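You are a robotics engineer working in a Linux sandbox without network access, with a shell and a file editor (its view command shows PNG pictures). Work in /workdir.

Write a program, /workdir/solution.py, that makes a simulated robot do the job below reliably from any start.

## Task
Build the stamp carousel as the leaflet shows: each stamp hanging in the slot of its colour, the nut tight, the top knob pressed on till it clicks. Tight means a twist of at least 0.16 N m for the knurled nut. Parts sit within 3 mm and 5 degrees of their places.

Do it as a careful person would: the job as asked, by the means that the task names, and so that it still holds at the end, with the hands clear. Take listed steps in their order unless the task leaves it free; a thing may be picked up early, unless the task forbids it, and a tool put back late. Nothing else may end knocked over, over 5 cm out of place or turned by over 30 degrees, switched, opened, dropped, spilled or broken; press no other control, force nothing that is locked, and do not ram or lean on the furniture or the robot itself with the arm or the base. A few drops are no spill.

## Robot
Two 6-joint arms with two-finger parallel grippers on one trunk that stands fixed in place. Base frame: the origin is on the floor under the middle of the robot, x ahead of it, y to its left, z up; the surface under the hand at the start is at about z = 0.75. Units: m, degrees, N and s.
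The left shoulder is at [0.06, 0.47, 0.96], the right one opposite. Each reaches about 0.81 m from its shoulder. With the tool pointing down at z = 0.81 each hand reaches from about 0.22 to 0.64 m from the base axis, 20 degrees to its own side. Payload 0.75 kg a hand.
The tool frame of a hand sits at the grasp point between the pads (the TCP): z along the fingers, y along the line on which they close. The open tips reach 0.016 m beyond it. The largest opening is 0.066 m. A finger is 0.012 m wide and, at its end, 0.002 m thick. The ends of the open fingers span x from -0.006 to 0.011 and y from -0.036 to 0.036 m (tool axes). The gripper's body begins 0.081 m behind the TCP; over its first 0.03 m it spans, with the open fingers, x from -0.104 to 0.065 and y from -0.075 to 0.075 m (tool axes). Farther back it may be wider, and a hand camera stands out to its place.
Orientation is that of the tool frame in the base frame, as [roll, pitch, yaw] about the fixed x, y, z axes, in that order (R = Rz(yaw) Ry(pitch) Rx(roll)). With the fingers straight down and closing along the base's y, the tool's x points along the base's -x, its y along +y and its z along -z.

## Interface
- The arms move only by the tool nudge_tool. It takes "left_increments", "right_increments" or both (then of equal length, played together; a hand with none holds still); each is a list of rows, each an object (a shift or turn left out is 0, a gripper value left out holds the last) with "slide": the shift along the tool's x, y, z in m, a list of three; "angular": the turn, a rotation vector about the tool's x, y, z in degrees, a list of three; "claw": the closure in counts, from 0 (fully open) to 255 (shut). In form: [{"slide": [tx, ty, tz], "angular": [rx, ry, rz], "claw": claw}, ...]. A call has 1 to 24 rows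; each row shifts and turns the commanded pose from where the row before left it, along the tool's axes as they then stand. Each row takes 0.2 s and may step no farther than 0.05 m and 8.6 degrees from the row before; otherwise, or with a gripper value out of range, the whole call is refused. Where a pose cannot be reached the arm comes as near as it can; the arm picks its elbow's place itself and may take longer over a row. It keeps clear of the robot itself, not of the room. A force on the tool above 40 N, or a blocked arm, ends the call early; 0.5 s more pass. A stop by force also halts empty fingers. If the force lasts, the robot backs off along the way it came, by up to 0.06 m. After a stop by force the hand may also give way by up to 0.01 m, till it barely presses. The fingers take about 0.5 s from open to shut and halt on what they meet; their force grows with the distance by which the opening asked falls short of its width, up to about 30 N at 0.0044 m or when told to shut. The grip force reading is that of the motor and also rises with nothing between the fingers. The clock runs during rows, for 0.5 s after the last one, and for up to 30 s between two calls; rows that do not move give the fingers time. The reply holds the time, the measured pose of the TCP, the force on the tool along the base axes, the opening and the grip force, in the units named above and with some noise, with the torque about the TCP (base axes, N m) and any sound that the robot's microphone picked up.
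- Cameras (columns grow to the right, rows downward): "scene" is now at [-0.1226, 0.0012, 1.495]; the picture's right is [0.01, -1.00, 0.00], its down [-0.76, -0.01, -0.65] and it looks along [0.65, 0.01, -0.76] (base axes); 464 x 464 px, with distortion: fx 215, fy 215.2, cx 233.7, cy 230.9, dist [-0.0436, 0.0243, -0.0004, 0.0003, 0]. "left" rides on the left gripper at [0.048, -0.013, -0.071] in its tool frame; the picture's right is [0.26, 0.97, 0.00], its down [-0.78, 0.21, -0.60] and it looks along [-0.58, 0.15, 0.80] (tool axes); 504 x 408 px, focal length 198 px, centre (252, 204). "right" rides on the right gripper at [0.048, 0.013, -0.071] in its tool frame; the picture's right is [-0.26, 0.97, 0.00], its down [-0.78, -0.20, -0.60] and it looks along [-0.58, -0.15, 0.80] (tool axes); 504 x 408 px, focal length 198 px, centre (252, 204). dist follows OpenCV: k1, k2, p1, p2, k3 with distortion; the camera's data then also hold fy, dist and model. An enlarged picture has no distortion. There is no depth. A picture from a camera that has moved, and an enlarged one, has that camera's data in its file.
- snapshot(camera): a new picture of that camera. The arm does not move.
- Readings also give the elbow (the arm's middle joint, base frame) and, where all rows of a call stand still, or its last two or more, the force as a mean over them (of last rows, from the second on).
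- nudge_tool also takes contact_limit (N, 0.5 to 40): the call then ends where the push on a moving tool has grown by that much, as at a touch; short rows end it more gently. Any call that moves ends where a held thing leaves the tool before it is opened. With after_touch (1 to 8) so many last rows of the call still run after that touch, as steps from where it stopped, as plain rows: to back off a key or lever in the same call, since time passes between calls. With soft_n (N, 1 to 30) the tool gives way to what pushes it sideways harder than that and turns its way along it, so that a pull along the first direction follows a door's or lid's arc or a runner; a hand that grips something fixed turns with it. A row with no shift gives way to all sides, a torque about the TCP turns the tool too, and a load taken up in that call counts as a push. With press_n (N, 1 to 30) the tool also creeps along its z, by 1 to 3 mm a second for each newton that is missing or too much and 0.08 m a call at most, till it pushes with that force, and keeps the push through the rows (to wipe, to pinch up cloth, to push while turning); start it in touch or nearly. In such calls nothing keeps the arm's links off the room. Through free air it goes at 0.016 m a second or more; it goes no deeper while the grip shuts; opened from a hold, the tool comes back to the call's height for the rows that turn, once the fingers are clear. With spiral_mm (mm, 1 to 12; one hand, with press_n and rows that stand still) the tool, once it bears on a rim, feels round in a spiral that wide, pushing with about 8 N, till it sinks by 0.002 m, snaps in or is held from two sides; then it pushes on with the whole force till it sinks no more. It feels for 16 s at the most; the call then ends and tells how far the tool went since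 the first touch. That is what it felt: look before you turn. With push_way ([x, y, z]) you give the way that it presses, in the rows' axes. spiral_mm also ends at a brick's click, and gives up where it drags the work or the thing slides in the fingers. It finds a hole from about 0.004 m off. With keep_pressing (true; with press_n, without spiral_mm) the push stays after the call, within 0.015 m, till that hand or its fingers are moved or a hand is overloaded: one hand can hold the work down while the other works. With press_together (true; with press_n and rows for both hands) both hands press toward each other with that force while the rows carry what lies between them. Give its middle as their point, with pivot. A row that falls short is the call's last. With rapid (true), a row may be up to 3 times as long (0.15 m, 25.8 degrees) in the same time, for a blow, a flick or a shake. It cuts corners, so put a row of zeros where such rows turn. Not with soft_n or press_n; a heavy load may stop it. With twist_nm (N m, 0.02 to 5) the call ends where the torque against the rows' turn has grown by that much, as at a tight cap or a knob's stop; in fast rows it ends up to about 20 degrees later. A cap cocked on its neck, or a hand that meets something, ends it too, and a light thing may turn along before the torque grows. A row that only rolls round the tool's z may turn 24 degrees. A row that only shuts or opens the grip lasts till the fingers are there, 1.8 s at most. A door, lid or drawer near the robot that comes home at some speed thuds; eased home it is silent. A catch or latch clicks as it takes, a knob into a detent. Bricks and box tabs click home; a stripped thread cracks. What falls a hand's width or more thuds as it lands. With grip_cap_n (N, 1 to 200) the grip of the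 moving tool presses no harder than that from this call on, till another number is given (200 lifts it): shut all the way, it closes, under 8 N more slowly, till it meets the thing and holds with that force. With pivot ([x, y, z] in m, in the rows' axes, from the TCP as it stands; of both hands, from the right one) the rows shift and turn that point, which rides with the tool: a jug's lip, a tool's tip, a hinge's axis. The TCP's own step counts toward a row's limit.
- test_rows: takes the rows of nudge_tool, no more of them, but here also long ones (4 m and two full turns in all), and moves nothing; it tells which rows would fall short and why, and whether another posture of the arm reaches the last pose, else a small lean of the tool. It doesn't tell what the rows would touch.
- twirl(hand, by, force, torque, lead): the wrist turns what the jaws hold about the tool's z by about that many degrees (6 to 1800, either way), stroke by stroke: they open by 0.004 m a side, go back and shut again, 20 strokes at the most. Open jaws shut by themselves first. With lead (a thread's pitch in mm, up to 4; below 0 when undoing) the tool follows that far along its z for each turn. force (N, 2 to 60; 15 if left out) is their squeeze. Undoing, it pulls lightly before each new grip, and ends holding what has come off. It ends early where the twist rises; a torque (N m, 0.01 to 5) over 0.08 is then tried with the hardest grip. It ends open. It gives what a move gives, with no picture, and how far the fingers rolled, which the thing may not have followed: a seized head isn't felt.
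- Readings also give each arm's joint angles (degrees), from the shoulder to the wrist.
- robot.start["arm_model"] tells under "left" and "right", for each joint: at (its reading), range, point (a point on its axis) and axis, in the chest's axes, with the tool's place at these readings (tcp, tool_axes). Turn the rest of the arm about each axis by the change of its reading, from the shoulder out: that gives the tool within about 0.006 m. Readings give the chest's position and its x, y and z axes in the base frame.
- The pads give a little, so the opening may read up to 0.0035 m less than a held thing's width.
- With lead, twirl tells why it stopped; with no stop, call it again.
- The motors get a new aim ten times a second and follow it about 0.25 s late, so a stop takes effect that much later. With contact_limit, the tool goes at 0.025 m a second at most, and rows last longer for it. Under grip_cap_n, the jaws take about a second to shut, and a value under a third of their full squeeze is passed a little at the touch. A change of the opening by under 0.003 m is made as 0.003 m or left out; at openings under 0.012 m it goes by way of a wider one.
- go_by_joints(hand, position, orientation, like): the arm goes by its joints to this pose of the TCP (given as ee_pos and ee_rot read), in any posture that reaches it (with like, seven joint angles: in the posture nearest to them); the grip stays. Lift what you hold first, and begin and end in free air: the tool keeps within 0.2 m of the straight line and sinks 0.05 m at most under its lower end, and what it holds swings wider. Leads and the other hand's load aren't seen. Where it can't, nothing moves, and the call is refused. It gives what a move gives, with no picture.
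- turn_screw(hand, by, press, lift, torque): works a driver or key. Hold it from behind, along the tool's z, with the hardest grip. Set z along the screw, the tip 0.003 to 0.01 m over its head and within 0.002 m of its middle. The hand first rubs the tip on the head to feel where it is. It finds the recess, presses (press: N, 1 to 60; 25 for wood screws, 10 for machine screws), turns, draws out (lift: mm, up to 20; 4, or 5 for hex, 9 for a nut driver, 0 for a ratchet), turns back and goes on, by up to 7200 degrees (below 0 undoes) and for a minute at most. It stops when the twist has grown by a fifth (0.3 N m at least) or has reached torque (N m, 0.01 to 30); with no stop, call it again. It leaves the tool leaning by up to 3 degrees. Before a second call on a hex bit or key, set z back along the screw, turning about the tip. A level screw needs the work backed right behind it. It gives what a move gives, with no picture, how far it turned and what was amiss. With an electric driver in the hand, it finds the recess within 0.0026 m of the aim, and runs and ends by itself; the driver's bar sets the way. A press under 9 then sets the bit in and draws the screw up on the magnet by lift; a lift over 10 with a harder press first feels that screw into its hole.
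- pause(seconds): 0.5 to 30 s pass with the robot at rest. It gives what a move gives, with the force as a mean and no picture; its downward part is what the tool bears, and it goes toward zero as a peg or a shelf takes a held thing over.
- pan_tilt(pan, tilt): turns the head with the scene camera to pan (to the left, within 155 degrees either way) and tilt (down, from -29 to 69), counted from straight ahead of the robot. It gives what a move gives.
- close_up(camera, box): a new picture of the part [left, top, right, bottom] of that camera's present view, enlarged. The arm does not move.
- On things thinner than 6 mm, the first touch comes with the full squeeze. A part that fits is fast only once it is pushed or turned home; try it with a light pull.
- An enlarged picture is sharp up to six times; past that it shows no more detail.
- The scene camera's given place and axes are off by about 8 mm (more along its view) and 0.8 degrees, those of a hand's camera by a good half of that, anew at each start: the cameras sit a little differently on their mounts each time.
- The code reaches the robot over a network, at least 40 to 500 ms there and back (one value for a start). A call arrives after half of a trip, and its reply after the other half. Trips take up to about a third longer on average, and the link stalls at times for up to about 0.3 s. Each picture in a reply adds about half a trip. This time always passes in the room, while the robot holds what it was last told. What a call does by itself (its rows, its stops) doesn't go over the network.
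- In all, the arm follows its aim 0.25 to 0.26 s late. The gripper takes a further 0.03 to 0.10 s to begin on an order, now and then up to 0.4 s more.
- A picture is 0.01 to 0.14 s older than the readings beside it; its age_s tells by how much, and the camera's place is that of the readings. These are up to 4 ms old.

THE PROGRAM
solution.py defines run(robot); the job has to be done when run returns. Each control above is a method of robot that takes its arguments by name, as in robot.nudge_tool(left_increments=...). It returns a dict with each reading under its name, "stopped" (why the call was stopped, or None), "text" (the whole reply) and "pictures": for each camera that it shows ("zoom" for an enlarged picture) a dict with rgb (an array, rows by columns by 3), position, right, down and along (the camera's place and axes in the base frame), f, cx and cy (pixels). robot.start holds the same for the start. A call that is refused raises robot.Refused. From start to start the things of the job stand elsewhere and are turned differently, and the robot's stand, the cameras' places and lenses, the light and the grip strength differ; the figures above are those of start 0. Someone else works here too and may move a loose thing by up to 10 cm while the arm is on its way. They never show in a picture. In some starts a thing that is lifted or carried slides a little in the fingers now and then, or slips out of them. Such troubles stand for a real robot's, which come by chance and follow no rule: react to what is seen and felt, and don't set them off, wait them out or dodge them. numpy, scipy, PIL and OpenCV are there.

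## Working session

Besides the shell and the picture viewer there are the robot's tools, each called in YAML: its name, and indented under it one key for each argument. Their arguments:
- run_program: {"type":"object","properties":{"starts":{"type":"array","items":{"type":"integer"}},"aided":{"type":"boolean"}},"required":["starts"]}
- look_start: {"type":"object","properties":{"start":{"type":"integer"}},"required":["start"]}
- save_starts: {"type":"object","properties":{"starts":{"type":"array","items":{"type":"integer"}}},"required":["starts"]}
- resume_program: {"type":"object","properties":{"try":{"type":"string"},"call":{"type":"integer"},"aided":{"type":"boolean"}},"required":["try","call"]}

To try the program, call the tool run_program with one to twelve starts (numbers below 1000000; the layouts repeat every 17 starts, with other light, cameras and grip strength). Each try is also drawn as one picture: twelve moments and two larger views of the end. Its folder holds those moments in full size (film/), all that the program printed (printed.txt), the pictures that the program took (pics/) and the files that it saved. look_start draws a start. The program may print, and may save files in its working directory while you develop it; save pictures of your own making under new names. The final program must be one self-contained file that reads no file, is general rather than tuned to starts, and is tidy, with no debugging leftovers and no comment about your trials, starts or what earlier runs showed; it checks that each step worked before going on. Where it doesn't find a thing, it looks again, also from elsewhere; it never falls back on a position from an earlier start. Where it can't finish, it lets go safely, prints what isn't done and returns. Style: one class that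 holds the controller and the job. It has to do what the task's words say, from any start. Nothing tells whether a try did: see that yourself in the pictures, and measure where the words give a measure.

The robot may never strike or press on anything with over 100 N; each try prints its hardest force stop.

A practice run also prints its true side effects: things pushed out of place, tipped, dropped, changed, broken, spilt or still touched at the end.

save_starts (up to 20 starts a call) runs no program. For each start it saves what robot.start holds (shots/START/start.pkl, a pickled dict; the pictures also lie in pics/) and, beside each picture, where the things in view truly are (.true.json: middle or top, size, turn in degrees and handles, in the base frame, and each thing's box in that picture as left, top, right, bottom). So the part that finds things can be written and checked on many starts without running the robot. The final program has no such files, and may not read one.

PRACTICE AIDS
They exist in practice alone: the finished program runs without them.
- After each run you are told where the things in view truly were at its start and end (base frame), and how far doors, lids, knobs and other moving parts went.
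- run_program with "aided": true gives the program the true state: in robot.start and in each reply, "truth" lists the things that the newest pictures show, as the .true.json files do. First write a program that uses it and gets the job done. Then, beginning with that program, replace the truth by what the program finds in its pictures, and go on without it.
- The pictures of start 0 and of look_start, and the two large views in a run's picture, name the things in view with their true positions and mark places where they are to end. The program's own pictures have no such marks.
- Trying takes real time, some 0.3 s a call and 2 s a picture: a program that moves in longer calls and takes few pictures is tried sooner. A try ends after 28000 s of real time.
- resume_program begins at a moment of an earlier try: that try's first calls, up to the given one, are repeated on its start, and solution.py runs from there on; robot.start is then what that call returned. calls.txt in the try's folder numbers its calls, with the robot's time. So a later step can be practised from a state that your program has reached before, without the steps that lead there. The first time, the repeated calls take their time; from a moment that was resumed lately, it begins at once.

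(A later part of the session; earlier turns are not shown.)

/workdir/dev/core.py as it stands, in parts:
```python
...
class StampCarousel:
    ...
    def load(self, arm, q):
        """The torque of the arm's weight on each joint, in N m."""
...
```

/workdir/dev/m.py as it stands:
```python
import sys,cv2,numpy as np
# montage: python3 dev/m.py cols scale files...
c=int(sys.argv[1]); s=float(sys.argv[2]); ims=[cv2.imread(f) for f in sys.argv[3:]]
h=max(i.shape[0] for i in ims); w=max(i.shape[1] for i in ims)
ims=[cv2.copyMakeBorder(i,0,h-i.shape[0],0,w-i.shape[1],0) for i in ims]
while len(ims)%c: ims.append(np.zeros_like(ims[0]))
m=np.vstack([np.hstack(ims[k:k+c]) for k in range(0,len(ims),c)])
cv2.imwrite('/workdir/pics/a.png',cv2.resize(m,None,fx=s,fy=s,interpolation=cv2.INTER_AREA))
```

```bash
cd /workdir; cat dev/t64.py dev/t68.py | head -80; cat dev/src/40_calib.py; sed -n 1,140p dev/src/00_head.py
```

```text
import sys,pickle,glob,time,numpy as np
sys.path.insert(0,'/workdir/dev'); import build; core=build.load(); from rp import decode,Refused
from core import *
np.set_printoptions(suppress=True,precision=1,linewidth=200)
def job(run,n):
    st=pickle.load(open(run+'/calls.pkl','rb'))
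    J=core.StampCarousel(Record(start=decode(st[2]),Refused=Refused)); s=[s for s in sorted(glob.glob(run+'/state_*.pkl')) if int(s[-8:-4])<=n][-1]
    vars(J).update(pickle.load(open(s,'rb'))); J.failed_grasps=[]; return J
def fallen(J,name):
    t=J.things[name]; t0=time.process_time()
    ends=[t,J.flipped(t)] if t.kind in J.REVERSIBLE else [t]
    O=[o for a,e in product(J.arms,ends) for o in J.fallen_grasps(a,e)]
    b=J.cheapest(O,lambda o:J.hindrance(o.arm,t,o.pose) if J.comfortable(o.arm,o.pose) else np.inf)
    if b is None: print(name,'NONE'); return
    print(name,J.middle(t)/MM,'axis',t.rotation[:,2]*100,'->',b.arm.name,'cost %.1f room %.1f'%(b.cost,J.grasp_room(b.arm,t,b.pose)/MM),'z',b.pose.rotation[:,2]*100,'askew %.0f'%np.degrees(np.arcsin(b.pose.rotation[:,1]@t.rotation[:,2])),np.array(b.endings),len(O),'%.1fs'%(time.process_time()-t0)); return b
def up(J,name):
    t=J.things[name]; a=J.nearer(t.position); b=J.best_grasp(a,t,0)
    print(name,t.position/MM,a.name,'turn',b.turn,'tilt',b.tilt,'shift',(b.pose.point-t.position)/MM,'room %.1f'%(J.grasp_room(a,t,b.pose)/MM))
if __name__=='__main__':
    fallen(job('runs/039_start134',154),'knob')
    for r in sorted(glob.glob('runs/03[789]_*')):
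        S=sorted(glob.glob(r+'/state_*.pkl')); J=job(r,int(S[0][-8:-4])); log=open(r+'/log.txt').read().splitlines(); print('==',r)
        for name,tag in (('washer','thread washer'),('nut','tighten nut'),('knob','press_on knob')):
            n=[int(l.split()[0]) for l in log if 'SAVE before '+tag in l]
            if n: J=job(r,n[0]); (up if J.is_upright(J.things[name]) else fallen)(J,name)
from t64 import *
import rp
def views_of(J,run,a,b):
    f=open(run+'/calls.pkl','rb'); pickle.load(f); V=[]
    for n in range(1,b+1):
        name,k,r=pickle.load(f)
        if n<a or 'refused' in r: continue
        r=decode(r)
        if "left_joint angles" in r: J.state=r
        for arm in J.arms: J.read(arm)
        if name=='close_up': V.append(J.make_view({e.name:e for e in (*J.arms,J.head)}[k['camera']],r['pictures']['zoom']))
    return V
if __name__=='__main__':
    run='runs/040_start157'; J=job(run,481); J.inspected=[]; J.things['small disc'].place='lost'
    for a,b,lo,hi in ((485,497,(.348,-.018),(.648,.282)),(513,552,(.235,-.218),(.735,.482))):
        V=views_of(J,run,a,b); t=time.process_time()
        for c in J.candidates(V,'small disc',np.array(lo),np.array(hi),(180,))[:3]: print(len(V),c.position/MM,c.quality,time.process_time()-t)
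    c=J.candidates(V,'small disc',np.array(lo),np.array(hi),(180,))[0]
    W=views_of(J,run,509,512); f=J.confirm(W,c,tilt=3); print(f.position/MM,f.rotation[:,2]*100,f.quality)

    # ------------------------------------------------------------------ calibration

    def make_marks(self, views):
        """Landmarks: the top of each stamp and each dot of the discs, with the tint that these views show."""
        marks = []
        for thing in self.things.values():
            if thing.kind == "stamp":
                marks.append(self.make_thing("cap", thing.position + UP * self.shapes["stamp"].height, thing.name,
                                             level=self.TRAY + 51 * MM, play=2.5 * MM))
            elif thing.kind in self.DISCS:
                marks += [self.make_thing("dot", self.slot_point(thing, slot, self.DISCS[thing.kind].ring), thing.name,
                                          level=self.TRAY + self.PLATE * MM, play=0.1 * MM) for slot in range(6)]
        for mark in marks:
            mark.view = self.seeing(views, mark)[0]
            mark.tint = self.tint(self.colour_at(mark.view, self.paint(mark)))
        return marks

    def sighting(self, view, mark, position, doubt):
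        local = (position - view.position) @ view.rotation
        return Record(view=view, mark=mark, ray=self.unit(local), doubt=np.hypot(doubt, 0.2 * local[2] / view.f))

    def match_marks(self, view, marks, radius):
        """Where the view shows the marks: all shift alike within radius, each by its outline and its tint."""
        step, slack = 1.5 * MM, 7
        shifts = self.grid(radius, step)
        flat, image, maps = shifts.reshape(-1, 3), self.layer(view, 0)[0], []
        for mark in marks:
            pixels = self.project(view, self.paint(mark, 6) + flat[:, None]).astype(np.float32)
            tints = self.tint(cv2.remap(image, pixels, None, cv2.INTER_NEAREST).mean(axis=1))
            alike = np.exp(-(np.linalg.norm(tints - mark.tint, axis=1) / 0.13) ** 2)
            maps.append((np.maximum(self.evidence(view, mark, flat, step), 0) * alike).reshape(shifts.shape[:2]))
        disc = cv2.getStructuringElement(cv2.MORPH_ELLIPSE, (2 * slack + 1,) * 2)
        total = sum(cv2.dilate(scores.astype(np.float32), disc) ** 2 for scores in maps)
        near = np.linalg.norm(shifts - flat[cv2.GaussianBlur(total, (0, 0), 3).argmax()], axis=2) <= (slack + 3) * step
        return [(mark, mark.position + shifts[near][scores[near].argmax()])
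                for mark, scores in zip(marks, maps) if scores[near].max() > 0.3]

    def sight_marks(self, view, marks, radius=0):
        """The directions in which a view sees the marks, looked for within radius."""
        seen = [mark for mark, inside in zip(marks, self.in_sight(view, np.array([m.position for m in marks])))
                if inside and self.unit(view.position - mark.position)[2] > 0.25]
        guesses = self.match_marks(view, seen, radius) if radius and seen else [(mark, mark.position) for mark in seen]
        sightings = []
        for mark, position in guesses:
            found = self.fit([view], self.make_thing(mark.kind, position, mark.name), (3, 3, 3),
                             reaches=(1.8, 1.0, 0.7) if radius else (1.0, 0.7))
            if found.quality > 0.5 and found.support > 0.75 * len(self.contour(view, found)[0]):
                sightings.append(self.sighting(view, mark, found.position, 0.15 * MM))
        return sightings

    def camera_motion(self, view):
        """How the camera shifts and turns with each of its eye's errors."""
        motion = np.kron(np.eye(2), view.tool[1])
        if view.eye is self.head:
            return motion
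        arm = view.eye
        joints = self.jacobian(view.position, *self.chain(arm, view.q + self.bend(arm, view.q))[2:])
        return np.hstack([joints, (joints * self.load(arm, view.q))[:, [1, 2, 4]], motion])

    def adjust(self, sightings, marks, tolerances=(8, 4, 2, 1.5, 1.5)):
        """Finds the errors of the arms and cameras, and the marks' places, that explain the sightings."""
        eyes = self.arms + [self.head]
        columns, size = {}, 0
        for item, count in [(eye, len(eye.errors)) for eye in eyes] + [(mark, 3) for mark in marks]:
            columns[id(item)], size = slice(size, size + count), size + count
        views = list({id(sighting.view): sighting.view for sighting in sightings}.values())
        spread = np.concatenate([eye.spread for eye in eyes] + [[1, 1, mark.play] for mark in marks])
        for tolerance in tolerances:
            motions = {id(view): self.camera_motion(view) for view in views}
            rows, misses = np.zeros((len(sightings), 3, size)), np.zeros((len(sightings), 3))
            for row, miss, sighting in zip(rows, misses, sightings):
                view, mark = sighting.view, sighting.mark
                ray, lever = view.rotation @ sighting.ray, mark.position - view.position
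                across = (np.eye(3) - np.outer(ray, ray)) / sighting.doubt
                motion = motions[id(view)]
                miss[:] = across @ lever
                row[:, columns[id(mark)]] = across
                row[:, columns[id(view.eye)]] = -across @ (motion[:3] + self.cross(motion[3:].T, lever).T)
                sighting.miss = np.linalg.norm(miss) * sighting.doubt
            prior = np.concatenate([eye.errors for eye in eyes] + [[0, 0, m.position[2] - m.level] for m in marks])
            rows, step = rows.reshape(-1, size), np.zeros(size)
            for stage in (4, 2, 1):
                left = np.linalg.norm(misses + (rows @ step).reshape(-1, 3), axis=1)
                weighted = rows.T * np.repeat(1 / (1 + (left / (stage * tolerance)) ** 2), 3)
                step = -np.linalg.solve(weighted @ rows + np.diag(spread ** -2),
                                        weighted @ misses.ravel() + prior / spread ** 2)
            for eye in eyes:
                eye.errors += step[columns[id(eye)]]
            for mark in marks:
                mark.position = mark.position + step[columns[id(mark)]]
            for view in views:
                self.place_camera(view)
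"""Builds the stamp carousel with two soft arms, guided by their cameras.

The cameras and arms are calibrated against the parts first. Every part is then
found by fitting its outline to the pictures, picked up, checked in the hand,
put in its place and checked there.
"""
from itertools import product
from types import SimpleNamespace as Record

import cv2
import numpy as np
from scipy.optimize import linear_sum_assignment
from scipy.spatial.transform import Rotation

MM = 1e-3
DEG = np.pi / 180
UP = np.array([0.0, 0.0, 1.0])


class StampCarousel:
    """The controller of the robot and the job."""

    # Heights of the desk and of a tray's floor and rim; a tray's wall, its half size and its pegs, in its own axes.
    DESK, TRAY, RIM = 0.750, 0.755, 0.764
    WALL = 4 * MM
    TRAY_SIZE = np.array([104, 164]) * MM
    PEGS = np.array([(55, -95, 0), (1, -95, 0)]) * MM
    # The robot's own base, and the heights at which a hand passes over the parts and over what stands behind them.
    BASE_FRONT, BASE_TOP = 0.165, 0.89
    ABOVE_PARTS, ABOVE_CLUTTER = 0.805, 0.845
    # The hand: its full opening, its play around a part, its length from the wrist, and a tilt that is still easy.
    OPENING, PLAY, HAND = 0.066, 0.014, 0.2
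    EASY_TILT = 28
    # The arm: the wrist's longest and shortest way from the shoulder, the least bends, the joints' N m per radian.
    STRETCH, FOLDED = 0.58, 0.21
    STRAIGHT_ELBOW, STRAIGHT_WRIST = 24 * DEG, 28 * DEG
    STIFFNESS = np.array([43, 265, 227, 10, 37, 10])
    # Round parts in mm: the convex bodies that they are turned from, and circles on these, all as (radius, height).
    CAP = [(11, -17.8), (11, -2.1), (10.7, -1.05), (9.95, -0.3), (8.9, 0)]
    HUB = [(15, 6), (15, 19.6)]
    PARTS = {
        "stamp": ([[(12.6, 0), (14, 2), (14, 10.4), (13.6, 11.4), (12.8, 11.9)], [(4.25, 16), (4.25, 34)],
                   [(radius, height + 52) for radius, height in CAP]], [(5.3, 52)]),
        "cap": ([CAP], [(6.5, 0)]),
        "dot": ([], [(7, 0)]),
        "short sleeve": ([[(9, 0), (9, 36)]], [(4.6, 36), (4.6, 0)]),
        "long sleeve": ([[(9, 0), (9, 50)]], [(4.6, 50), (4.6, 0)]),
        "washer": ([[(12, 0), (12, 8.6)]], [(4.6, 8.6)]),
        "nut": ([[(14.8, 4), (14.8, 14)], [(7, 0), (7, 4)]], [(4.5, 13.8), (4.3, 0)]),
        "knob": ([[(8, 0), (12, 4), (13, 15), (11, 22), (5.8, 25.4), (0.5, 26)]], [(4.3, 0)]),
        "foot": ([[(61, 0), (61, 7.5)], [(4, 18), (4, 177.7)]], []),
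        "post": ([[(3.9, -14), (3.9, -1.2), (2.9, 0)]], [(2.9, 0)]),
        "large disc": ([HUB], [(4.5, 19.6)]),
        "small disc": ([HUB], [(4.5, 19.6)]),
        "large disc rim": ([HUB], [(4.5, 19.6), (75, 6)]),
        "small disc rim": ([HUB], [(4.5, 19.6), (60, 6)]),
    }
    # The circle (radius, height) on which a part shows its colour.
    PAINT = {"stamp": (8.3, 52), "cap": (8.3, 0), "dot": (3.5, 0), "short sleeve": (7, 36), "long sleeve": (7, 50),
             "washer": (8.3, 8.6), "nut": (10, 14), "knob": (8, 23)}
    # A usual reading of the white of a stamp's label, and colours in per cent of it.
    WHITE = np.array([190, 188, 180])
    COLOURS = {
        "red": (70, 25, 23), "orange": (91, 55, 28), "yellow": (93, 81, 26), "green": (29, 53, 31),
        "blue": (24, 36, 69), "purple": (45, 32, 62), "pink": (88, 58, 71), "teal": (23, 56, 58),
        "white": (92, 92, 92), "brown": (42, 30, 24), "gray": (53, 55, 57), "black": (22, 22, 23),
        "short sleeve": (65, 66, 70), "long sleeve": (65, 66, 70), "washer": (100, 100, 100),
        "nut": (58, 46, 20), "knob": (22, 22, 24),
    }
    # The width at which a part is held and how far the fingertips go below its top, in mm.
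    GRIPS = {"stamp": (22, 14), "short sleeve": (18, 16), "long sleeve": (18, 18), "washer": (24, 6.5),
             "nut": (29.5, 9.5), "knob": (26, 19), "large disc": (30, 11.5), "small disc": (30, 11.5)}
    # Leans in degrees at which a part that is not upright comes to rest.
    FALLEN = {"stamp": (94, 180), "short sleeve": (90,), "long sleeve": (90,), "washer": (90,), "nut": (90, 180),
              "knob": (90, 150), "large disc": (180,), "small disc": (180,)}
    REVERSIBLE = ("short sleeve", "long sleeve", "washer")
    SQUAT = ("washer", "nut", "knob")
    STACK = ("short sleeve", "large disc", "long sleeve", "small disc", "washer", "nut", "knob")
    # Radii in mm of a disc's rim, of the seats in its slots and of the ring of dots, the dots' own
    # radius, and the slots' colours, anticlockwise from above.
    DISCS = {
        "large disc": Record(rim=75, seat=60, ring=39.5, dot=7.4,
                             colours=("red", "orange", "yellow", "green", "blue", "purple")),
        "small disc": Record(rim=60, seat=45, ring=26, dot=6.5,
                             colours=("pink", "teal", "white", "brown", "gray", "black")),
    }
    # The pitch and length of the post's thread in mm, and the rise in twist, in N m, that makes the nut tight.
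    PITCH, THREAD, TIGHT = 1.25, 10, 0.2
    # How high over its seat a stamp is slid in, and a part on the post may look and still be down.
    LIFT, DOWN = 6.2 * MM, 9 * MM
    # How far below the level the fingers point, and how far they reach over the rim, to turn a disc over.
    SLANT, BITE = 37 * DEG, 12 * MM
    # In mm: the fingertips beyond the TCP, the foot's dome, a disc's plate, a stamp's shoulder and half a slot.
    TIPS, DOME, PLATE, SHOULDER, SLOT = 18.5, 18, 6, 34, 5.2
    # A finger as half spaces (normal in the tool's axes, bound in mm), y counted from its inner face.
    FINGER = np.array([(0, -1, 0, -0.3), (0, 0, 1, 18.5), (1, 0, 0.36, 16), (-1, 0, 0.36, 12), (0, 1, 0.27, 8),
                       (0, 0, -1, 55)])

    def __init__(self, robot):
        self.robot = robot
        self.troubles = (RuntimeError, ValueError, LookupError, cv2.error, robot.Refused)
        self.state = robot.start
        self.things = {}
        self.studied = []
        self.shapes = {kind: self.make_shape(kind) for kind in self.PARTS}
        self.shapes["tray"] = self.make_tray()
        self.trays, self.pegs = [], []
        self.head = Record(name="scene", errors=np.zeros(6),
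                           spread=np.r_[[10 * MM] * 3, [1 * DEG] * 3])
        self.head.lens = self.make_view(self.head, robot.start["pictures"]["scene"])
        self.arms = [self.make_arm(name) for name in ("left", "right")]
        self.left, self.right = self.arms
        self.survey = []
        self.inspected = []
        self.failed_grasps = []
        self.twists = []
        self.clicked = False
        self.stock = None
        self.back = 0.5
        self.done = 0
```

```bash
cd /workdir; python3 dev/m.py 3 1 runs/043_start190/pics/000_scene.png runs/043_start190/pics/007_zoom.png runs/043_start190/pics/008_zoom.png runs/043_start190/pics/009_zoom.png runs/043_start190/pics/010_zoom.png runs/043_start190/pics/011_zoom.png
```

```text
(no output)
```

View /workdir/pics/a.png

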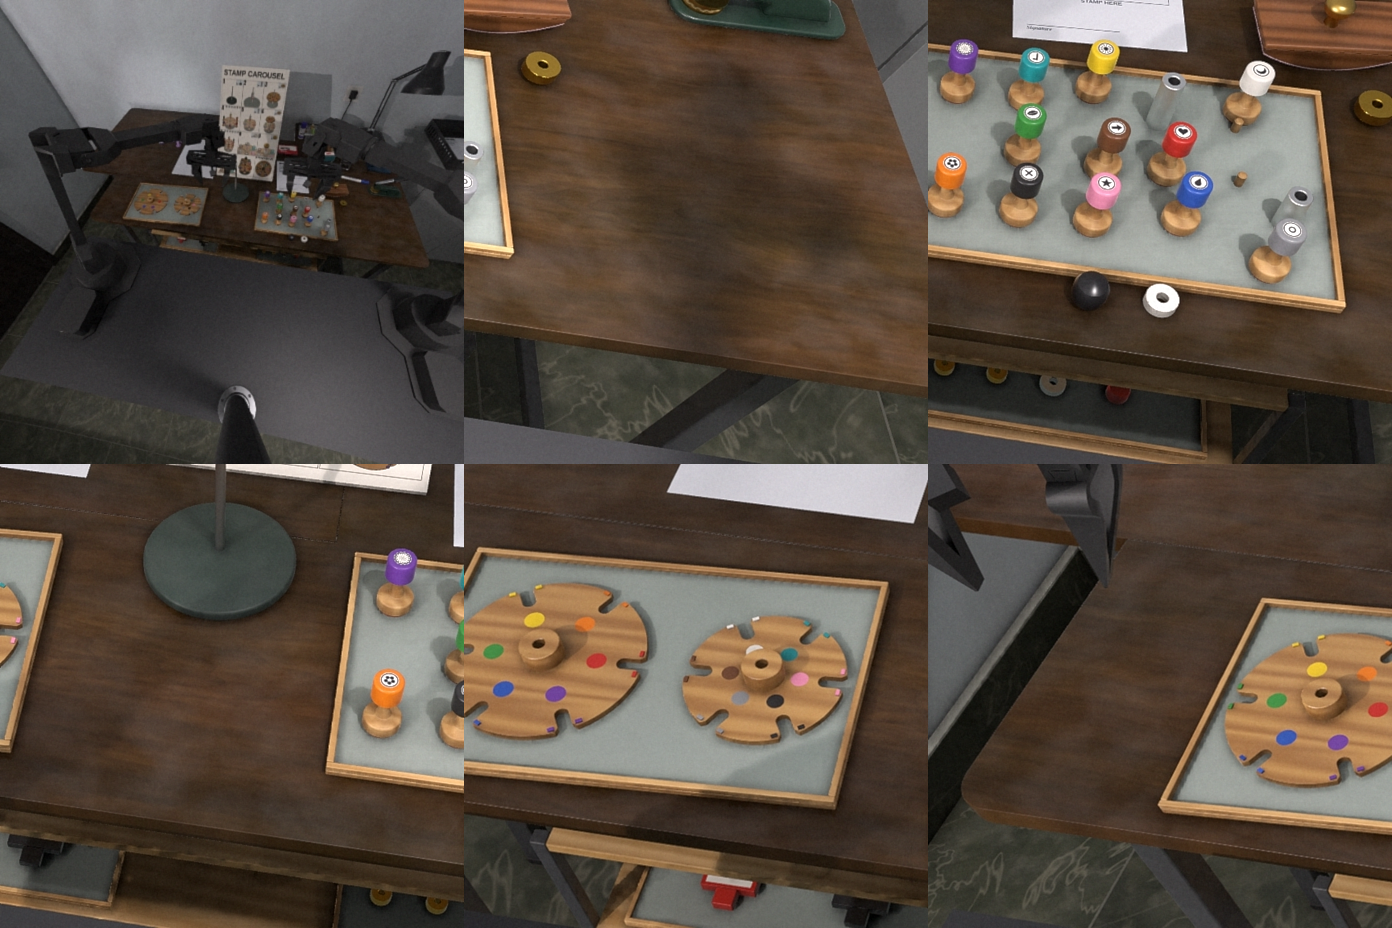

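```bash
cd /workdir; cat runs/043_start190/pics/009_zoom.json; python3 - <<'E'
import json,numpy as np
c=json.load(open('runs/043_start190/pics/009_zoom.json'))
print(c.keys())
R=np.array([c['right'],c['down'],c['along']]); p=np.array(c['position'])
for z in (0.75,0.776,0.839):
    l=R@(np.array([0.545,0.128,z])-p); print(z,c['cx']+c['f']*l[0]/l[2],c['cy']+c['f']*l[1]/l[2])
E
cat runs/043_start202/printed.txt; sed -n 76,175p runs/043_start202/calls.txt | tr '\n' ';'; wc -l runs/043_start202/calls.txt; ls runs/043_start202/pics | grep png | sed -n 50,110p | tr '\n' ' '
```

```text
{"position": [-0.1308, 0.0127, 1.4861], "right": [0.1647, -0.9863, 0.0], "down": [-0.8152, -0.1361, -0.563], "along": [0.5553, 0.0927, -0.8264], "f": 1231.9, "cx": 207.2, "cy": 314.6, "age_s": 0.027}dict_keys(['position', 'right', 'down', 'along', 'f', 'cx', 'cy', 'age_s'])
0.75 204.2064255213827 126.04941168929736
0.776 204.14030502514382 103.34780013591651
0.839 203.96729161433692 43.9458980165694
Trouble: the left arm does not get to its place.
Trouble: the left arm stopped: stopped in row 11 (left hand): the force on the tool passed its limit at 40 N (the readings are from after the stop); the commanded pose is now the measured one.
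Trouble: the left arm stopped: stopped in row 12 (left hand): the force on the tool passed its limit at 40 N (the readings are from after the stop); the commanded pose is now the measured one.
Trouble: the left arm does not get to its place.
Trouble: the left arm does not get to its place.
Trouble: the left arm does not get to its place.
Trouble: the left arm stopped: stopped in row 11 (left hand): the force on the tool passed its limit at 40 N (the readings are from after the stop); the commanded pose is now the measured one.
Not done: press on the knob
76 96.1 s close_up;77 101.6 s nudge_tool;78 102.6 s nudge_tool;79 122.0 s nudge_tool;80 127.2 s nudge_tool;81 127.3 s close_up;82 128.4 s nudge_tool;83 131.6 s nudge_tool;84 131.7 s close_up;85 135.4 s nudge_tool;86 140.1 s nudge_tool;87 140.2 s close_up;88 141.2 s nudge_tool;89 144.9 s nudge_tool;90 145.0 s close_up;91 148.8 s nudge_tool;92 153.3 s nudge_tool;93 153.4 s close_up;94 154.4 s nudge_tool;95 157.7 s nudge_tool;96 157.8 s close_up;97 162.2 s nudge_tool;98 165.8 s nudge_tool;99 165.9 s close_up;100 167.0 s nudge_tool;101 170.7 s nudge_tool;102 170.7 s close_up;103 179.7 s nudge_tool;104 184.8 s nudge_tool;105 190.3 s nudge_tool;106 192.3 s nudge_tool;107 192.4 s close_up;108 194.1 s nudge_tool;109 199.5 s nudge_tool;110 201.1 s nudge_tool;111 206.6 s nudge_tool;112 208.0 s nudge_tool;113 208.1 s close_up;114 219.6 s nudge_tool;115 220.8 s nudge_tool;116 220.9 s close_up;117 221.1 s close_up;118 221.2 s close_up;119 221.3 s close_up;120 225.9 s nudge_tool;121 225.9 s close_up;122 228.2 s nudge_tool;123 228.3 s close_up;124 231.0 s nudge_tool;125 231.1 s close_up;126 233.6 s nudge_tool;127 233.7 s close_up;128 236.3 s nudge_tool;129 240.3 s nudge_tool;130 240.4 s close_up;131 241.5 s nudge_tool;132 244.6 s nudge_tool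;133 244.7 s close_up;134 250.7 s nudge_tool;135 254.0 s nudge_tool;136 254.1 s close_up;137 255.2 s nudge_tool;138 258.2 s nudge_tool;139 258.3 s close_up;140 263.3 s nudge_tool;141 266.8 s nudge_tool;142 266.9 s close_up;143 268.3 s nudge_tool;144 271.4 s nudge_tool;145 271.5 s close_up;146 282.7 s nudge_tool;147 286.4 s nudge_tool;148 286.5 s close_up;149 287.5 s nudge_tool;150 290.6 s nudge_tool;151 290.7 s close_up;152 296.3 s nudge_tool;153 299.8 s nudge_tool;154 299.9 s close_up;155 300.9 s nudge_tool;156 304.0 s nudge_tool;157 304.1 s close_up;158 314.2 s nudge_tool;159 315.4 s nudge_tool;160 315.4 s close_up;161 315.6 s close_up;162 315.7 s close_up;163 315.8 s close_up;164 316.0 s close_up;165 316.1 s close_up;166 316.3 s close_up;167 316.4 s close_up;168 316.6 s close_up;169 316.7 s close_up;170 316.8 s close_up;171 317.0 s close_up;172 320.3 s nudge_tool;173 320.4 s close_up;174 322.8 s nudge_tool;175 322.9 s close_up;1666 runs/043_start202/calls.txt
087_zoom.png 090_right.png 091_zoom.png 098_zoom.png 1001_zoom.png 1006_zoom.png 1008_zoom.png 1009_zoom.png 1013_zoom.png 1023_zoom.png 1026_zoom.png 102_zoom.png 1031_zoom.png 1033_zoom.png 1034_zoom.png 1038_zoom.png 1047_zoom.png 1050_zoom.png 1052_zoom.png 1054_zoom.png 1058_zoom.png 1063_zoom.png 1065_zoom.png 106_zoom.png 1076_zoom.png 1083_zoom.png 1085_zoom.png 1086_zoom.png 1094_zoom.png 109_zoom.png 1101_zoom.png 1104_zoom.png 1106_zoom.png 1108_zoom.png 1112_zoom.png 1117_zoom.png 1119_zoom.png 1130_zoom.png 1135_zoom.png 1137_zoom.png 1138_zoom.png 113_zoom.png 1146_zoom.png 1153_zoom.png 1156_zoom.png 1168_zoom.png 117_zoom.png 1180_zoom.png 1193_zoom.png 1206_zoom.png 120_zoom.png 1218_zoom.png 1230_zoom.png 1242_zoom.png 124_zoom.png 1254_zoom.png 1267_zoom.png 1279_zoom.png 1291_zoom.png 1303_zoom.png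 1315_zoom.png 
```

```bash
cd /workdir; cat dev/src/60_handle.py
```

```text
    # ------------------------------------------------------------------ taking and setting down

    def grip(self, kind, tilt):
        """The hold in which the part's axis is so many degrees off the tool's."""
        depth, up = self.GRIPS[kind][1] * MM, self.bare(tilt).up
        pad = np.array([2.5 * MM, 0, self.TIPS * MM - depth / 2])
        lowest = ((np.array([[-5, 0, self.TIPS], [9, 0, self.TIPS]]) * MM - pad) @ up).min()
        top = lowest + depth if abs(tilt) < 45 else depth / 2
        return Record(point=pad + up * (top - self.shapes[kind].height), up=up)

    def tilted(self, hold, tilt):
        """The hold's point with the tool at this tilt, however the part then leans."""
        return Record(point=hold.point, up=self.bare(tilt).up)

    def tilt_for(self, arm, kind, point, least=0, turn=0):
        """The least tilt at which the arm can hold a part at this point."""
        tilt = least
        while tilt < 59 and self.stretch(arm, self.pose(arm, point, self.grip(kind, tilt), turn)) > self.STRETCH:
            tilt += 1
        return tilt

    def grasp_room(self, arm, thing, pose):
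        """How far the hand and the forearm stay from the other parts and the trays as the hand comes down and shuts."""
        width, cylinders = self.GRIPS[thing.kind][0] * MM, self.obstacles(thing.name)
        if thing.place not in ("post", "slot"):
            cylinders = np.vstack([cylinders, np.r_[self.tip()[:2], 0.012, self.tip()[2] + 5 * MM]])
        points = self.hull(arm, width + self.PLAY)
        forearm = -UP * self.HAND - np.outer(np.linspace(0, 0.3, 12), self.to_wrist(arm, pose) @ pose.rotation)
        return min(self.clearance([pose, self.shifted(pose, UP * 0.04)], points, cylinders),
                   self.clearance([pose], self.hull(arm, width + self.PLAY / 3), cylinders),
                   self.clearance([pose], points[points[:, 2] < -0.045], cylinders[:0], self.TRAY + 2 * MM),
                   self.clearance([pose], forearm, cylinders) - 0.03)

    def hindrance(self, arm, thing, pose):
        """What speaks against a grasp: too little room, and that one like it has failed at this place."""
        room = self.grasp_room(arm, thing, pose) / MM
        angles = [np.linalg.norm(self.angle_of(pose.rotation @ failed.rotation.T)) for failed in self.failed_grasps
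                  if np.linalg.norm(failed.point - pose.point) < 0.025]
        return (max(8 - room, 0) / 3) ** 2 + 3 * max(-room, 0) + sum(max(5 - angle / (9 * DEG), 0) for angle in angles)

    @staticmethod
    def cheapest(options, extra):
        """The option with the least cost, counting an extra that is worked out only where it matters, or None."""
        least, best = np.inf, None
        for option in sorted(options, key=lambda option: option.cost):
            if option.cost > least - 0.05:
                break
            total = option.cost + extra(option)
            if total < least:
                least, best = total, option
        return best

    def roughness(self, view, spots):
        """How much the picture changes from one of a grid of spots to the next; zero where they are out of sight."""
        image = cv2.remap(cv2.GaussianBlur(view.rgb.astype(np.float32), (0, 0), 1.2),
                          self.project(view, spots).astype(np.float32), None, cv2.INTER_LINEAR,
                          borderMode=cv2.BORDER_REPLICATE)
        image = np.log(cv2.GaussianBlur(image, (0, 0), 1) + 10)
        return np.linalg.norm([cv2.Sobel(image, cv2.CV_32F, k, 1 - k) / 8 for k in (0, 1)], axis=(0, 3))

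    def best_grasp(self, arm, thing, least):
        """The tilt, of no less than least, and the pose that give the fingers most room at an upright part.

        A squat part may also be taken higher up or off the middle of the pads, to keep them off a tray's rim.
        """
        options, depth = [], self.GRIPS[thing.kind][1]
        for turn in range(-90, 91, 15):
            tilt = self.tilt_for(arm, thing.kind, thing.position + UP * 0.03, least, turn)
            pose = self.pose(arm, thing.position, self.grip(thing.kind, tilt), turn)
            ahead, offsets = self.cross(pose.rotation[:, 1], UP), [(0, 0)]
            if thing.kind in self.SQUAT and thing.place == "desk":
                offsets = product([0, 2.5, 5] + [-2.5, -5] * (tilt < 12), (0, 0.25))
            options += [Record(turn=turn, tilt=tilt, cost=abs(turn) / 90 + tilt / 12 + (shift / 4) ** 2 + 10 * rise,
                               centred=pose, pose=self.shifted(pose, (ahead * shift + UP * rise * depth) * MM))
                        for shift, rise in offsets]
        return self.cheapest(options, lambda option: np.inf if option.turn and not self.comfortable(arm, option.centred)
                             else self.hindrance(arm, thing, option.pose))

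    @staticmethod
    def lose(thing):
        thing.place = "lost"
        raise RuntimeError(f"the {thing.name} is not where it was")

    def pick(self, arm, name, tilt, lift=0.02):
        """Looks at an upright part from above and takes it, at no less than this tilt."""
        thing = self.things[name]
        width, depth = np.array(self.GRIPS[thing.kind]) * MM
        pose, planned = self.best_grasp(arm, thing, tilt).pose, thing.position
        self.open_to(arm, width + self.PLAY)
        self.travel(arm, self.within_reach(arm, self.shifted(pose, UP * (depth + 0.03))))
        view = self.close_look(arm, thing, 0.02 if thing.kind in self.SQUAT else 8 * MM)
        thing = self.things[name] = self.confirm([view], thing) or self.lose(thing)
        if thing.kind == "stamp":
            self.check_colour(view, thing)
            thing.position, thing.rotation = self.shoulder_of(thing) - UP * self.SHOULDER * MM, np.eye(3)
        elif thing.kind in ("nut", "knob"):
            other = self.recognise([view], thing)
            leans = other.rotation[2, 2] < np.cos(15 * DEG)
            if leans and self.explained([view], other) > self.explained([view], thing) + 20:
                self.lose(thing)
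        self.failed_grasps.append(pose)
        self.grasp(arm, thing, self.shifted(pose, thing.position - planned), lift)
        self.failed_grasps.pop()

    def check_colour(self, view, stamp):
        """Makes sure that a stamp has the colour it was taken for; if not, it trades names with the one that has."""
        name, true = stamp.name, self.true_colour([view], stamp)
        if true != name and stamp.place != "slot":
            self.things[name], self.things[true] = self.things[true], stamp
            self.things[name].name, stamp.name = name, true
            raise RuntimeError(f"the stamp that was taken for {name} is {true}")

    def grips(self, arm, thing):
        return -6 * MM < arm.width - self.GRIPS[thing.kind][0] * MM < 2 * MM

    def hold_on(self, arm, thing):
        """How the thing sits in fingers that have just shut on it and so have it in their middle."""
        position, rotation = self.tool(arm)
        point, turned = (thing.position - position) @ rotation, rotation.T @ thing.rotation
        point[1] = -turned[1, 2] * self.shapes[thing.kind].height / 2 * (thing.kind in self.SQUAT)
        return Record(thing=thing, point=point, rotation=turned, up=turned[:, 2])

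    def grasp(self, arm, thing, pose, lift=0.02):
        """Lowers the open hand to the pose, shuts it on the thing, lifts it and measures how it sits."""
        width, depth = np.array(self.GRIPS[thing.kind]) * MM
        above = self.shifted(pose, UP * (depth + 4 * MM))
        self.move(arm, above, tolerance=(1.5, 3))
        self.move(arm, pose, pace=5 * MM)
        if self.miss(arm, pose)[2] > -5 * MM:
            self.settle(arm, pose, (0.9, 1.5))
        if self.miss(arm, pose)[2] > -3 * MM:
            self.open_to(arm, 0)
        if not self.grips(arm, thing):
            self.open_to(arm, width + self.PLAY)
            self.move(arm, above)
            raise RuntimeError(f"the fingers do not get hold of the {thing.name}")
        thing.place, arm.held = "hand", self.hold_on(arm, thing)
        self.move(arm, self.shifted(self.present(arm, arm.held.point), UP * lift), pace=5 * MM)
        self.measure_hold(arm, needed=False)

    def measure_hold(self, arm, needed=True):
        """Checks that the hand holds its part, and finds how the part sits in the fingers."""
        held, thing = arm.held, arm.held.thing
        if not self.grips(arm, thing):
            raise RuntimeError(f"the {thing.name} is not in the hand")
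        view = self.close_look(arm, thing)
        position, rotation = view.tool
        across = np.eye(3)[1]
        ahead = self.unit(self.cross(across, held.up))
        level = rotation @ np.array([ahead, across, self.cross(ahead, across)]).T
        trials = []
        for drop, lean in product((0, -3, 3, 6, 10), (0, 6, -6, 12, -12, 18, -18, 24, -24)):
            guess, top = self.moved(thing, -UP * drop * MM), 2 * (self.middle(thing) - thing.position)
            swing = self.spin(level[:, 1] * lean * DEG)
            guess.position, guess.rotation = guess.position + top - swing @ top, swing @ guess.rotation
            guess = self.search([view], guess, 3 * MM if trials else MM, yaws=self.yaws(thing, 14))
            trials.append(self.fit([view], guess, (3, 2, 3), (1, 4, 3 * (thing.kind in self.DISCS)),
                                   (2, 1.2, 0.7, 0.5, 0.5), level))
            if trials[0].quality > 0.66:
                break
        found = self.likeliest([view], trials)
        if found.quality > 0.35:
            thing.position, thing.rotation = found.position, found.rotation
            held.point, held.rotation = (found.position - position) @ rotation, rotation.T @ found.rotation
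            held.up = held.rotation[:, 2]
        elif needed:
            raise RuntimeError(f"the {thing.name} does not sit right in the hand")
        return found

    def release(self, arm, place, rise):
        """Stops pressing, opens the fingers and lifts the hand by rise."""
        thing, local = arm.held.thing, arm.held.point
        self.follow(arm, [self.present(arm, local)], rest=1)
        thing.place, arm.held = place, None
        self.open_to(arm, self.GRIPS[thing.kind][0] * MM + self.PLAY)
        self.move(arm, self.within_reach(arm, self.shifted(self.present(arm, local), UP * rise)), pace=0.01)

    def put_down(self, arm, spot, tilt=None):
        """Sets the held part down at a spot: upright, or as it leans with the tool at this tilt."""
        thing = arm.held.thing

        def lowered(height):
            pose = self.pose(arm, spot, arm.held if tilt is None else self.tilted(arm.held, tilt))
            lowest = ((self.carried(arm) - pose.local) @ pose.rotation[2]).min()
            return self.shifted(pose, UP * (height - spot[2] - lowest))

        self.travel(arm, lowered(self.RIM + 0.006))
        self.measure_hold(arm, needed=False)
        self.move(arm, lowered(spot[2] - 1.5 * MM), pace=4 * MM)
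        self.release(arm, "desk" if tilt is None else "lost", self.GRIPS[thing.kind][1] * MM + 0.02)
        if tilt is None:
            thing.position[2], thing.rotation = spot[2], self.upright(thing.rotation)

    def upright(self, rotation):
        return self.spin(UP * np.arctan2(rotation[1, 0], rotation[0, 0]))

    def free_spot(self, thing, side, uses):
        """A flat, empty spot in front of the foot, about side to the left, that suits these arms and tilts."""
        def hindrance(option):
            total = 0
            for arm, tilt in uses:
                tilt = self.tilt_for(arm, thing.kind, option.spot + UP * 0.03, tilt) if tilt >= 0 else tilt
                pose = self.pose(arm, option.spot, self.grip(thing.kind, tilt))
                cramped = max(0.012 - self.grasp_room(arm, thing, pose), 0) / MM
                total += cramped + 20 * (self.stretch(arm, pose) > self.STRETCH)
            return total

        for arm in self.arms:
            self.park(arm)
        foot, step, radius = self.things["foot"].position, 2 * MM, self.shapes[thing.kind].radius
        centre = np.array([foot[0] - 0.05, side, self.DESK + 2 * MM])
        spots = centre + self.grid(0.19, step)
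        size = 2 * int((radius + 0.014) / step) + 1
        rough = cv2.dilate(self.roughness(self.look(self.head, centre, 0.2), spots),
                           cv2.getStructuringElement(cv2.MORPH_ELLIPSE, (size, size)))
        spots, rough = spots[::6, ::6].reshape(-1, 3), rough[::6, ::6].ravel()
        spots[:, 2] = self.level_at(spots)
        crowded = self.gaps(spots, self.obstacles(thing.name)).min(axis=1) < radius + 0.015
        outside = (np.abs(spots[:, 0] - centre[0]) > 0.11) | (np.abs(spots[:, 1] - foot[1] + 0.07) > 0.5)
        cost = rough / 0.04 + 100 * (crowded | outside) + np.abs(spots[:, 1] - side) / 0.4
        cost += 5 * (np.hypot(*(spots - foot)[:, :2].T) < 0.12 + radius)
        for arm, tilt in uses:
            reach, wrist = np.hypot(*(spots - arm.shoulder)[:, :2].T), self.HAND * np.sin(tilt * DEG)
            cost += np.maximum(reach - (0.57 if tilt >= 0 else 0.52 + wrist), 0) / (0.05 if tilt >= 0 else 0.02)
            cost += np.maximum(self.FOLDED + wrist - reach, 0) / 0.01
        return self.cheapest([Record(cost=cost[k], spot=spots[k]) for k in np.argsort(cost)[:300]], hindrance).spot

    def fallen_grasps(self, arm, thing):
        """Ways to take a part that leans or lies, each with the tool's tilt at which it is then set down.

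        If that cannot bring it upright, it is laid on its side in line with the arm. A squat part in a
        cramped place may be taken askew, which only serves to get it out of there.
        """
        axis, middle = thing.rotation[:, 2], self.middle(thing)
        points = self.hull(arm, self.GRIPS[thing.kind][0] * MM + self.PLAY)
        lean, floor = np.degrees(np.arccos(np.clip(axis[2], -1, 1))), self.level_at(middle) + 1.5 * MM
        facing = np.angle(complex(*axis[:2]) / complex(*(thing.position - arm.shoulder)[:2]), deg=True)
        ways = [(sign, turn, askew) for sign, turn in ((1, facing), (-1, facing - np.copysign(180, facing)))
                for askew in ((0, 20, -20, 40, -40, 60, -60) if thing.kind in self.SQUAT else (0,))]
        if lean >= 170:
            ways = product((1, -1), range(-60, 91, 30), (0,))
        for (sign, turn, askew), tilt in product(ways, range(-35, 51, 5)):
            skew = tilt + sign * lean
            ending = np.clip(skew, -35, 45 + 280 * self.shapes[thing.kind].height)
            cost = abs(skew - 10) + abs(turn + askew) / 10 + min(abs(skew - ending), 16) + 1.5 * abs(askew)
            cost += 10 * (arm is not self.nearer(thing.position))
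            endings = [ending]
            if abs(skew - ending) > 16:
                endings, cost = [np.clip(skew - np.copysign(90, skew), -35, 45), -35 if skew > 0 else 45], cost + 20
            base = middle + self.spin(UP * askew * DEG) @ (thing.position - middle)
            pose = self.pose(arm, base, self.tilted(self.grip(thing.kind, skew), tilt), turn + askew)
            rise = max(floor - pose.point[2] - ((points - pose.local) @ pose.rotation[2]).min(), 0)
            for aside in (0, 3, -3, 6, -6, 9, -9) if abs(turn + askew) < 160 and rise < 5 * MM else ():
                yield Record(arm=arm, thing=thing, endings=endings, cost=cost / 10 + (aside / 5) ** 2,
                             pose=self.shifted(pose, UP * rise + pose.rotation[:, 1] * aside * MM))

    def stand_up(self, name):
        """Takes a part that leans or lies and sets it down upright, or else so that this can be done next."""
        thing = self.things[name]
        ends = [thing, self.flipped(thing)] if thing.kind in self.REVERSIBLE else [thing]
        options = [option for arm, end in product(self.arms, ends) for option in self.fallen_grasps(arm, end)]
        best = self.cheapest(options, lambda option: self.hindrance(option.arm, thing, option.pose)
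                             if self.comfortable(option.arm, option.pose) else np.inf)
        if best is None:
            raise RuntimeError(f"the {name} lies out of reach")
        arm = best.arm
        spot = self.free_spot(thing, 0.6 * arm.shoulder[1], [(arm, int(tilt)) for tilt in best.endings])
        self.failed_grasps.append(best.pose)
        self.open_to(arm, self.GRIPS[thing.kind][0] * MM + self.PLAY)
        self.travel(arm, self.within_reach(arm, self.shifted(best.pose, UP * 0.045)))
        found = self.things[name] = self.confirm([self.close_look(arm, thing)], best.thing, tilt=3) or self.lose(thing)
        self.grasp(arm, found, self.shifted(best.pose, (self.middle(found) - self.middle(thing)) * [1, 1, 0]))
        self.failed_grasps.pop()
        self.put_down(arm, spot, best.endings[0])

    def rim_pose(self, arm, point, side):
        """The pose in which the open hand, rolled to this side, has a disc's rim at the point over its lower finger."""
        across = (self.GRIPS["small disc"][0] * MM + self.PLAY) / 2 - 2.5 * MM
        hold = Record(point=np.array([0, -side * across, self.TIPS * MM - self.BITE]),
                      up=np.array([0, side * np.cos(self.SLANT), -np.sin(self.SLANT)]))
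        return self.within_reach(arm, self.pose(arm, point, hold, -90 * side))

    def swoop(self, arm, point, side, heights):
        """Takes the rolled hand to these heights over a point, by the joints, which can pass a straight wrist."""
        wrist = np.radians([0, -15, 90 * side * np.sign(arm.axes[5] @ arm.tool[:, 2])])
        for height in heights:
            pose = self.rim_pose(arm, np.r_[point[:2], height], side)
            self.anchor(arm, self.solve(arm, pose, np.r_[arm.q[:3], wrist]))
            if np.linalg.norm(self.miss(arm, pose)) > 0.04:
                raise RuntimeError(f"the {arm.name} arm cannot roll its hand")

    def rim_grasps(self, disc):
        """Ways to take an overturned disc by a petal that faces an arm."""
        for arm, slot, share, side in product(self.arms, range(6), (0.35, 0.65), (1, -1)):
            edge = self.slot_point(disc, slot + share, self.DISCS[disc.kind].rim)
            turn = np.angle(complex(*(disc.position - edge)[:2]) / complex(*(edge - arm.shoulder)[:2]), deg=True)
            pose = self.rim_pose(arm, edge, side)
            if abs(turn) < 50 and self.stretch(arm, pose) < self.STRETCH:
                folded = max(self.FOLDED - self.stretch(arm, pose), 0) / 0.01
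                yield Record(arm=arm, side=side, pose=pose, cost=(turn / 25) ** 2 + folded)

    def turn_over(self, name):
        """Takes a disc that lies on its hub by the faces of its rim, rolls it over and lets it slide off the finger."""
        disc, opening, top = self.things[name], self.GRIPS[name][0] * MM + self.PLAY, self.tip()[2] + 0.12
        best = self.cheapest(self.rim_grasps(disc), lambda option: self.hindrance(option.arm, disc, option.pose))
        if best is None:
            raise RuntimeError(f"the {name} lies out of reach")
        arm, side, edge, along = best.arm, best.side, best.pose.point, best.pose.rotation[:, 2]
        slope, ahead = 2 * self.DISCS[name].rim * MM * np.sin(self.SLANT), self.unit(along * [1, 1, 0])
        heights = np.linspace(top, edge[2] + slope + 0.01, 3)
        self.failed_grasps.append(best.pose)
        self.open_to(arm, opening)
        self.travel(arm, self.within_reach(arm, self.pose(arm, np.r_[edge[:2], top], self.bare(20))))
        usual, disc.place = arm.q, "lost"
        try:
            self.swoop(arm, edge, side, heights)
            self.move(arm, self.rim_pose(arm, edge - 0.025 * along + UP * 0.015, side))
            edge = edge + (self.confirm([self.close_look(arm, disc)], disc) or disc).position - disc.position
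            self.move(arm, self.rim_pose(arm, edge - 0.02 * along, side), pace=4 * MM, tolerance=(2, 1))
            self.move(arm, self.rim_pose(arm, edge, side), pace=4 * MM)
            self.open_to(arm, 0)
            self.move(arm, self.rim_pose(arm, edge + UP * slope, side), pace=5 * MM)
            self.swoop(arm, edge, side, heights[1::-1])
            if arm.width < 2 * MM:
                raise RuntimeError(f"the fingers do not get hold of the {name}")
            side, disc.rotation = -side, np.eye(3)
            disc.position = disc.position - UP * self.shapes[name].height
            self.swoop(arm, edge, side, heights)
            self.move(arm, self.rim_pose(arm, edge + UP * (slope - 0.03), side), pace=5 * MM)
            self.open_to(arm, opening)
            for back in (0.02, 0.055):
                self.move(arm, self.rim_pose(arm, edge - ahead * back + UP * 2 * MM, side), pace=5 * MM)
        finally:
            self.swoop(arm, edge - ahead * 0.055, side, heights[::-1])
            self.anchor(arm, usual)

    def ready(self, name):
        """Makes sure that a loose part's place is known and that it stands upright."""
        for _ in range(5):
            if self.things[name].place == "lost" and not self.find(name):
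                raise RuntimeError(f"the {name} is nowhere to be seen")
            if self.is_upright(self.things[name]):
                return
            if name in self.DISCS and self.things[name].rotation[2, 2] < 0:
                self.turn_over(name)
            else:
                self.stand_up(name)
        raise RuntimeError(f"the {name} does not stay upright")

    def is_easy(self, arm, thing, least):
        """Whether this arm can well take a thing from where it stands, at a tilt of no less than least."""
        best = self.best_grasp(arm, thing, least)
        return best.tilt <= max(least, self.EASY_TILT) and self.grasp_room(arm, thing, best.pose) > 2 * MM

    def shift_aside(self, name, taker, tilt):
        """Moves a part to a free spot, where the taker can get it at this tilt."""
        self.ready(name)
        thing = self.things[name]
        giver = taker if self.is_easy(taker, thing, 0) else self.nearer(thing.position)
        carry = self.best_grasp(giver, thing, 0).tilt
        side = 0.5 * taker.shoulder[1] if giver is taker else min(self.things["foot"].position[1] / 2, 0.04)
        spot = self.free_spot(thing, side, [(giver, carry), (taker, tilt)])
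        self.pick(giver, name, self.tilt_for(giver, thing.kind, spot + UP * 0.03, carry))
        self.put_down(giver, spot)

    def fetch(self, arm, name, tilt):
        """Gets a part into this hand, at no less than this tilt, if need be by way of a spot on the desk."""
        self.ready(name)
        if not self.is_easy(arm, self.things[name], tilt):
            self.shift_aside(name, arm, tilt)
        self.pick(arm, name, tilt)
```

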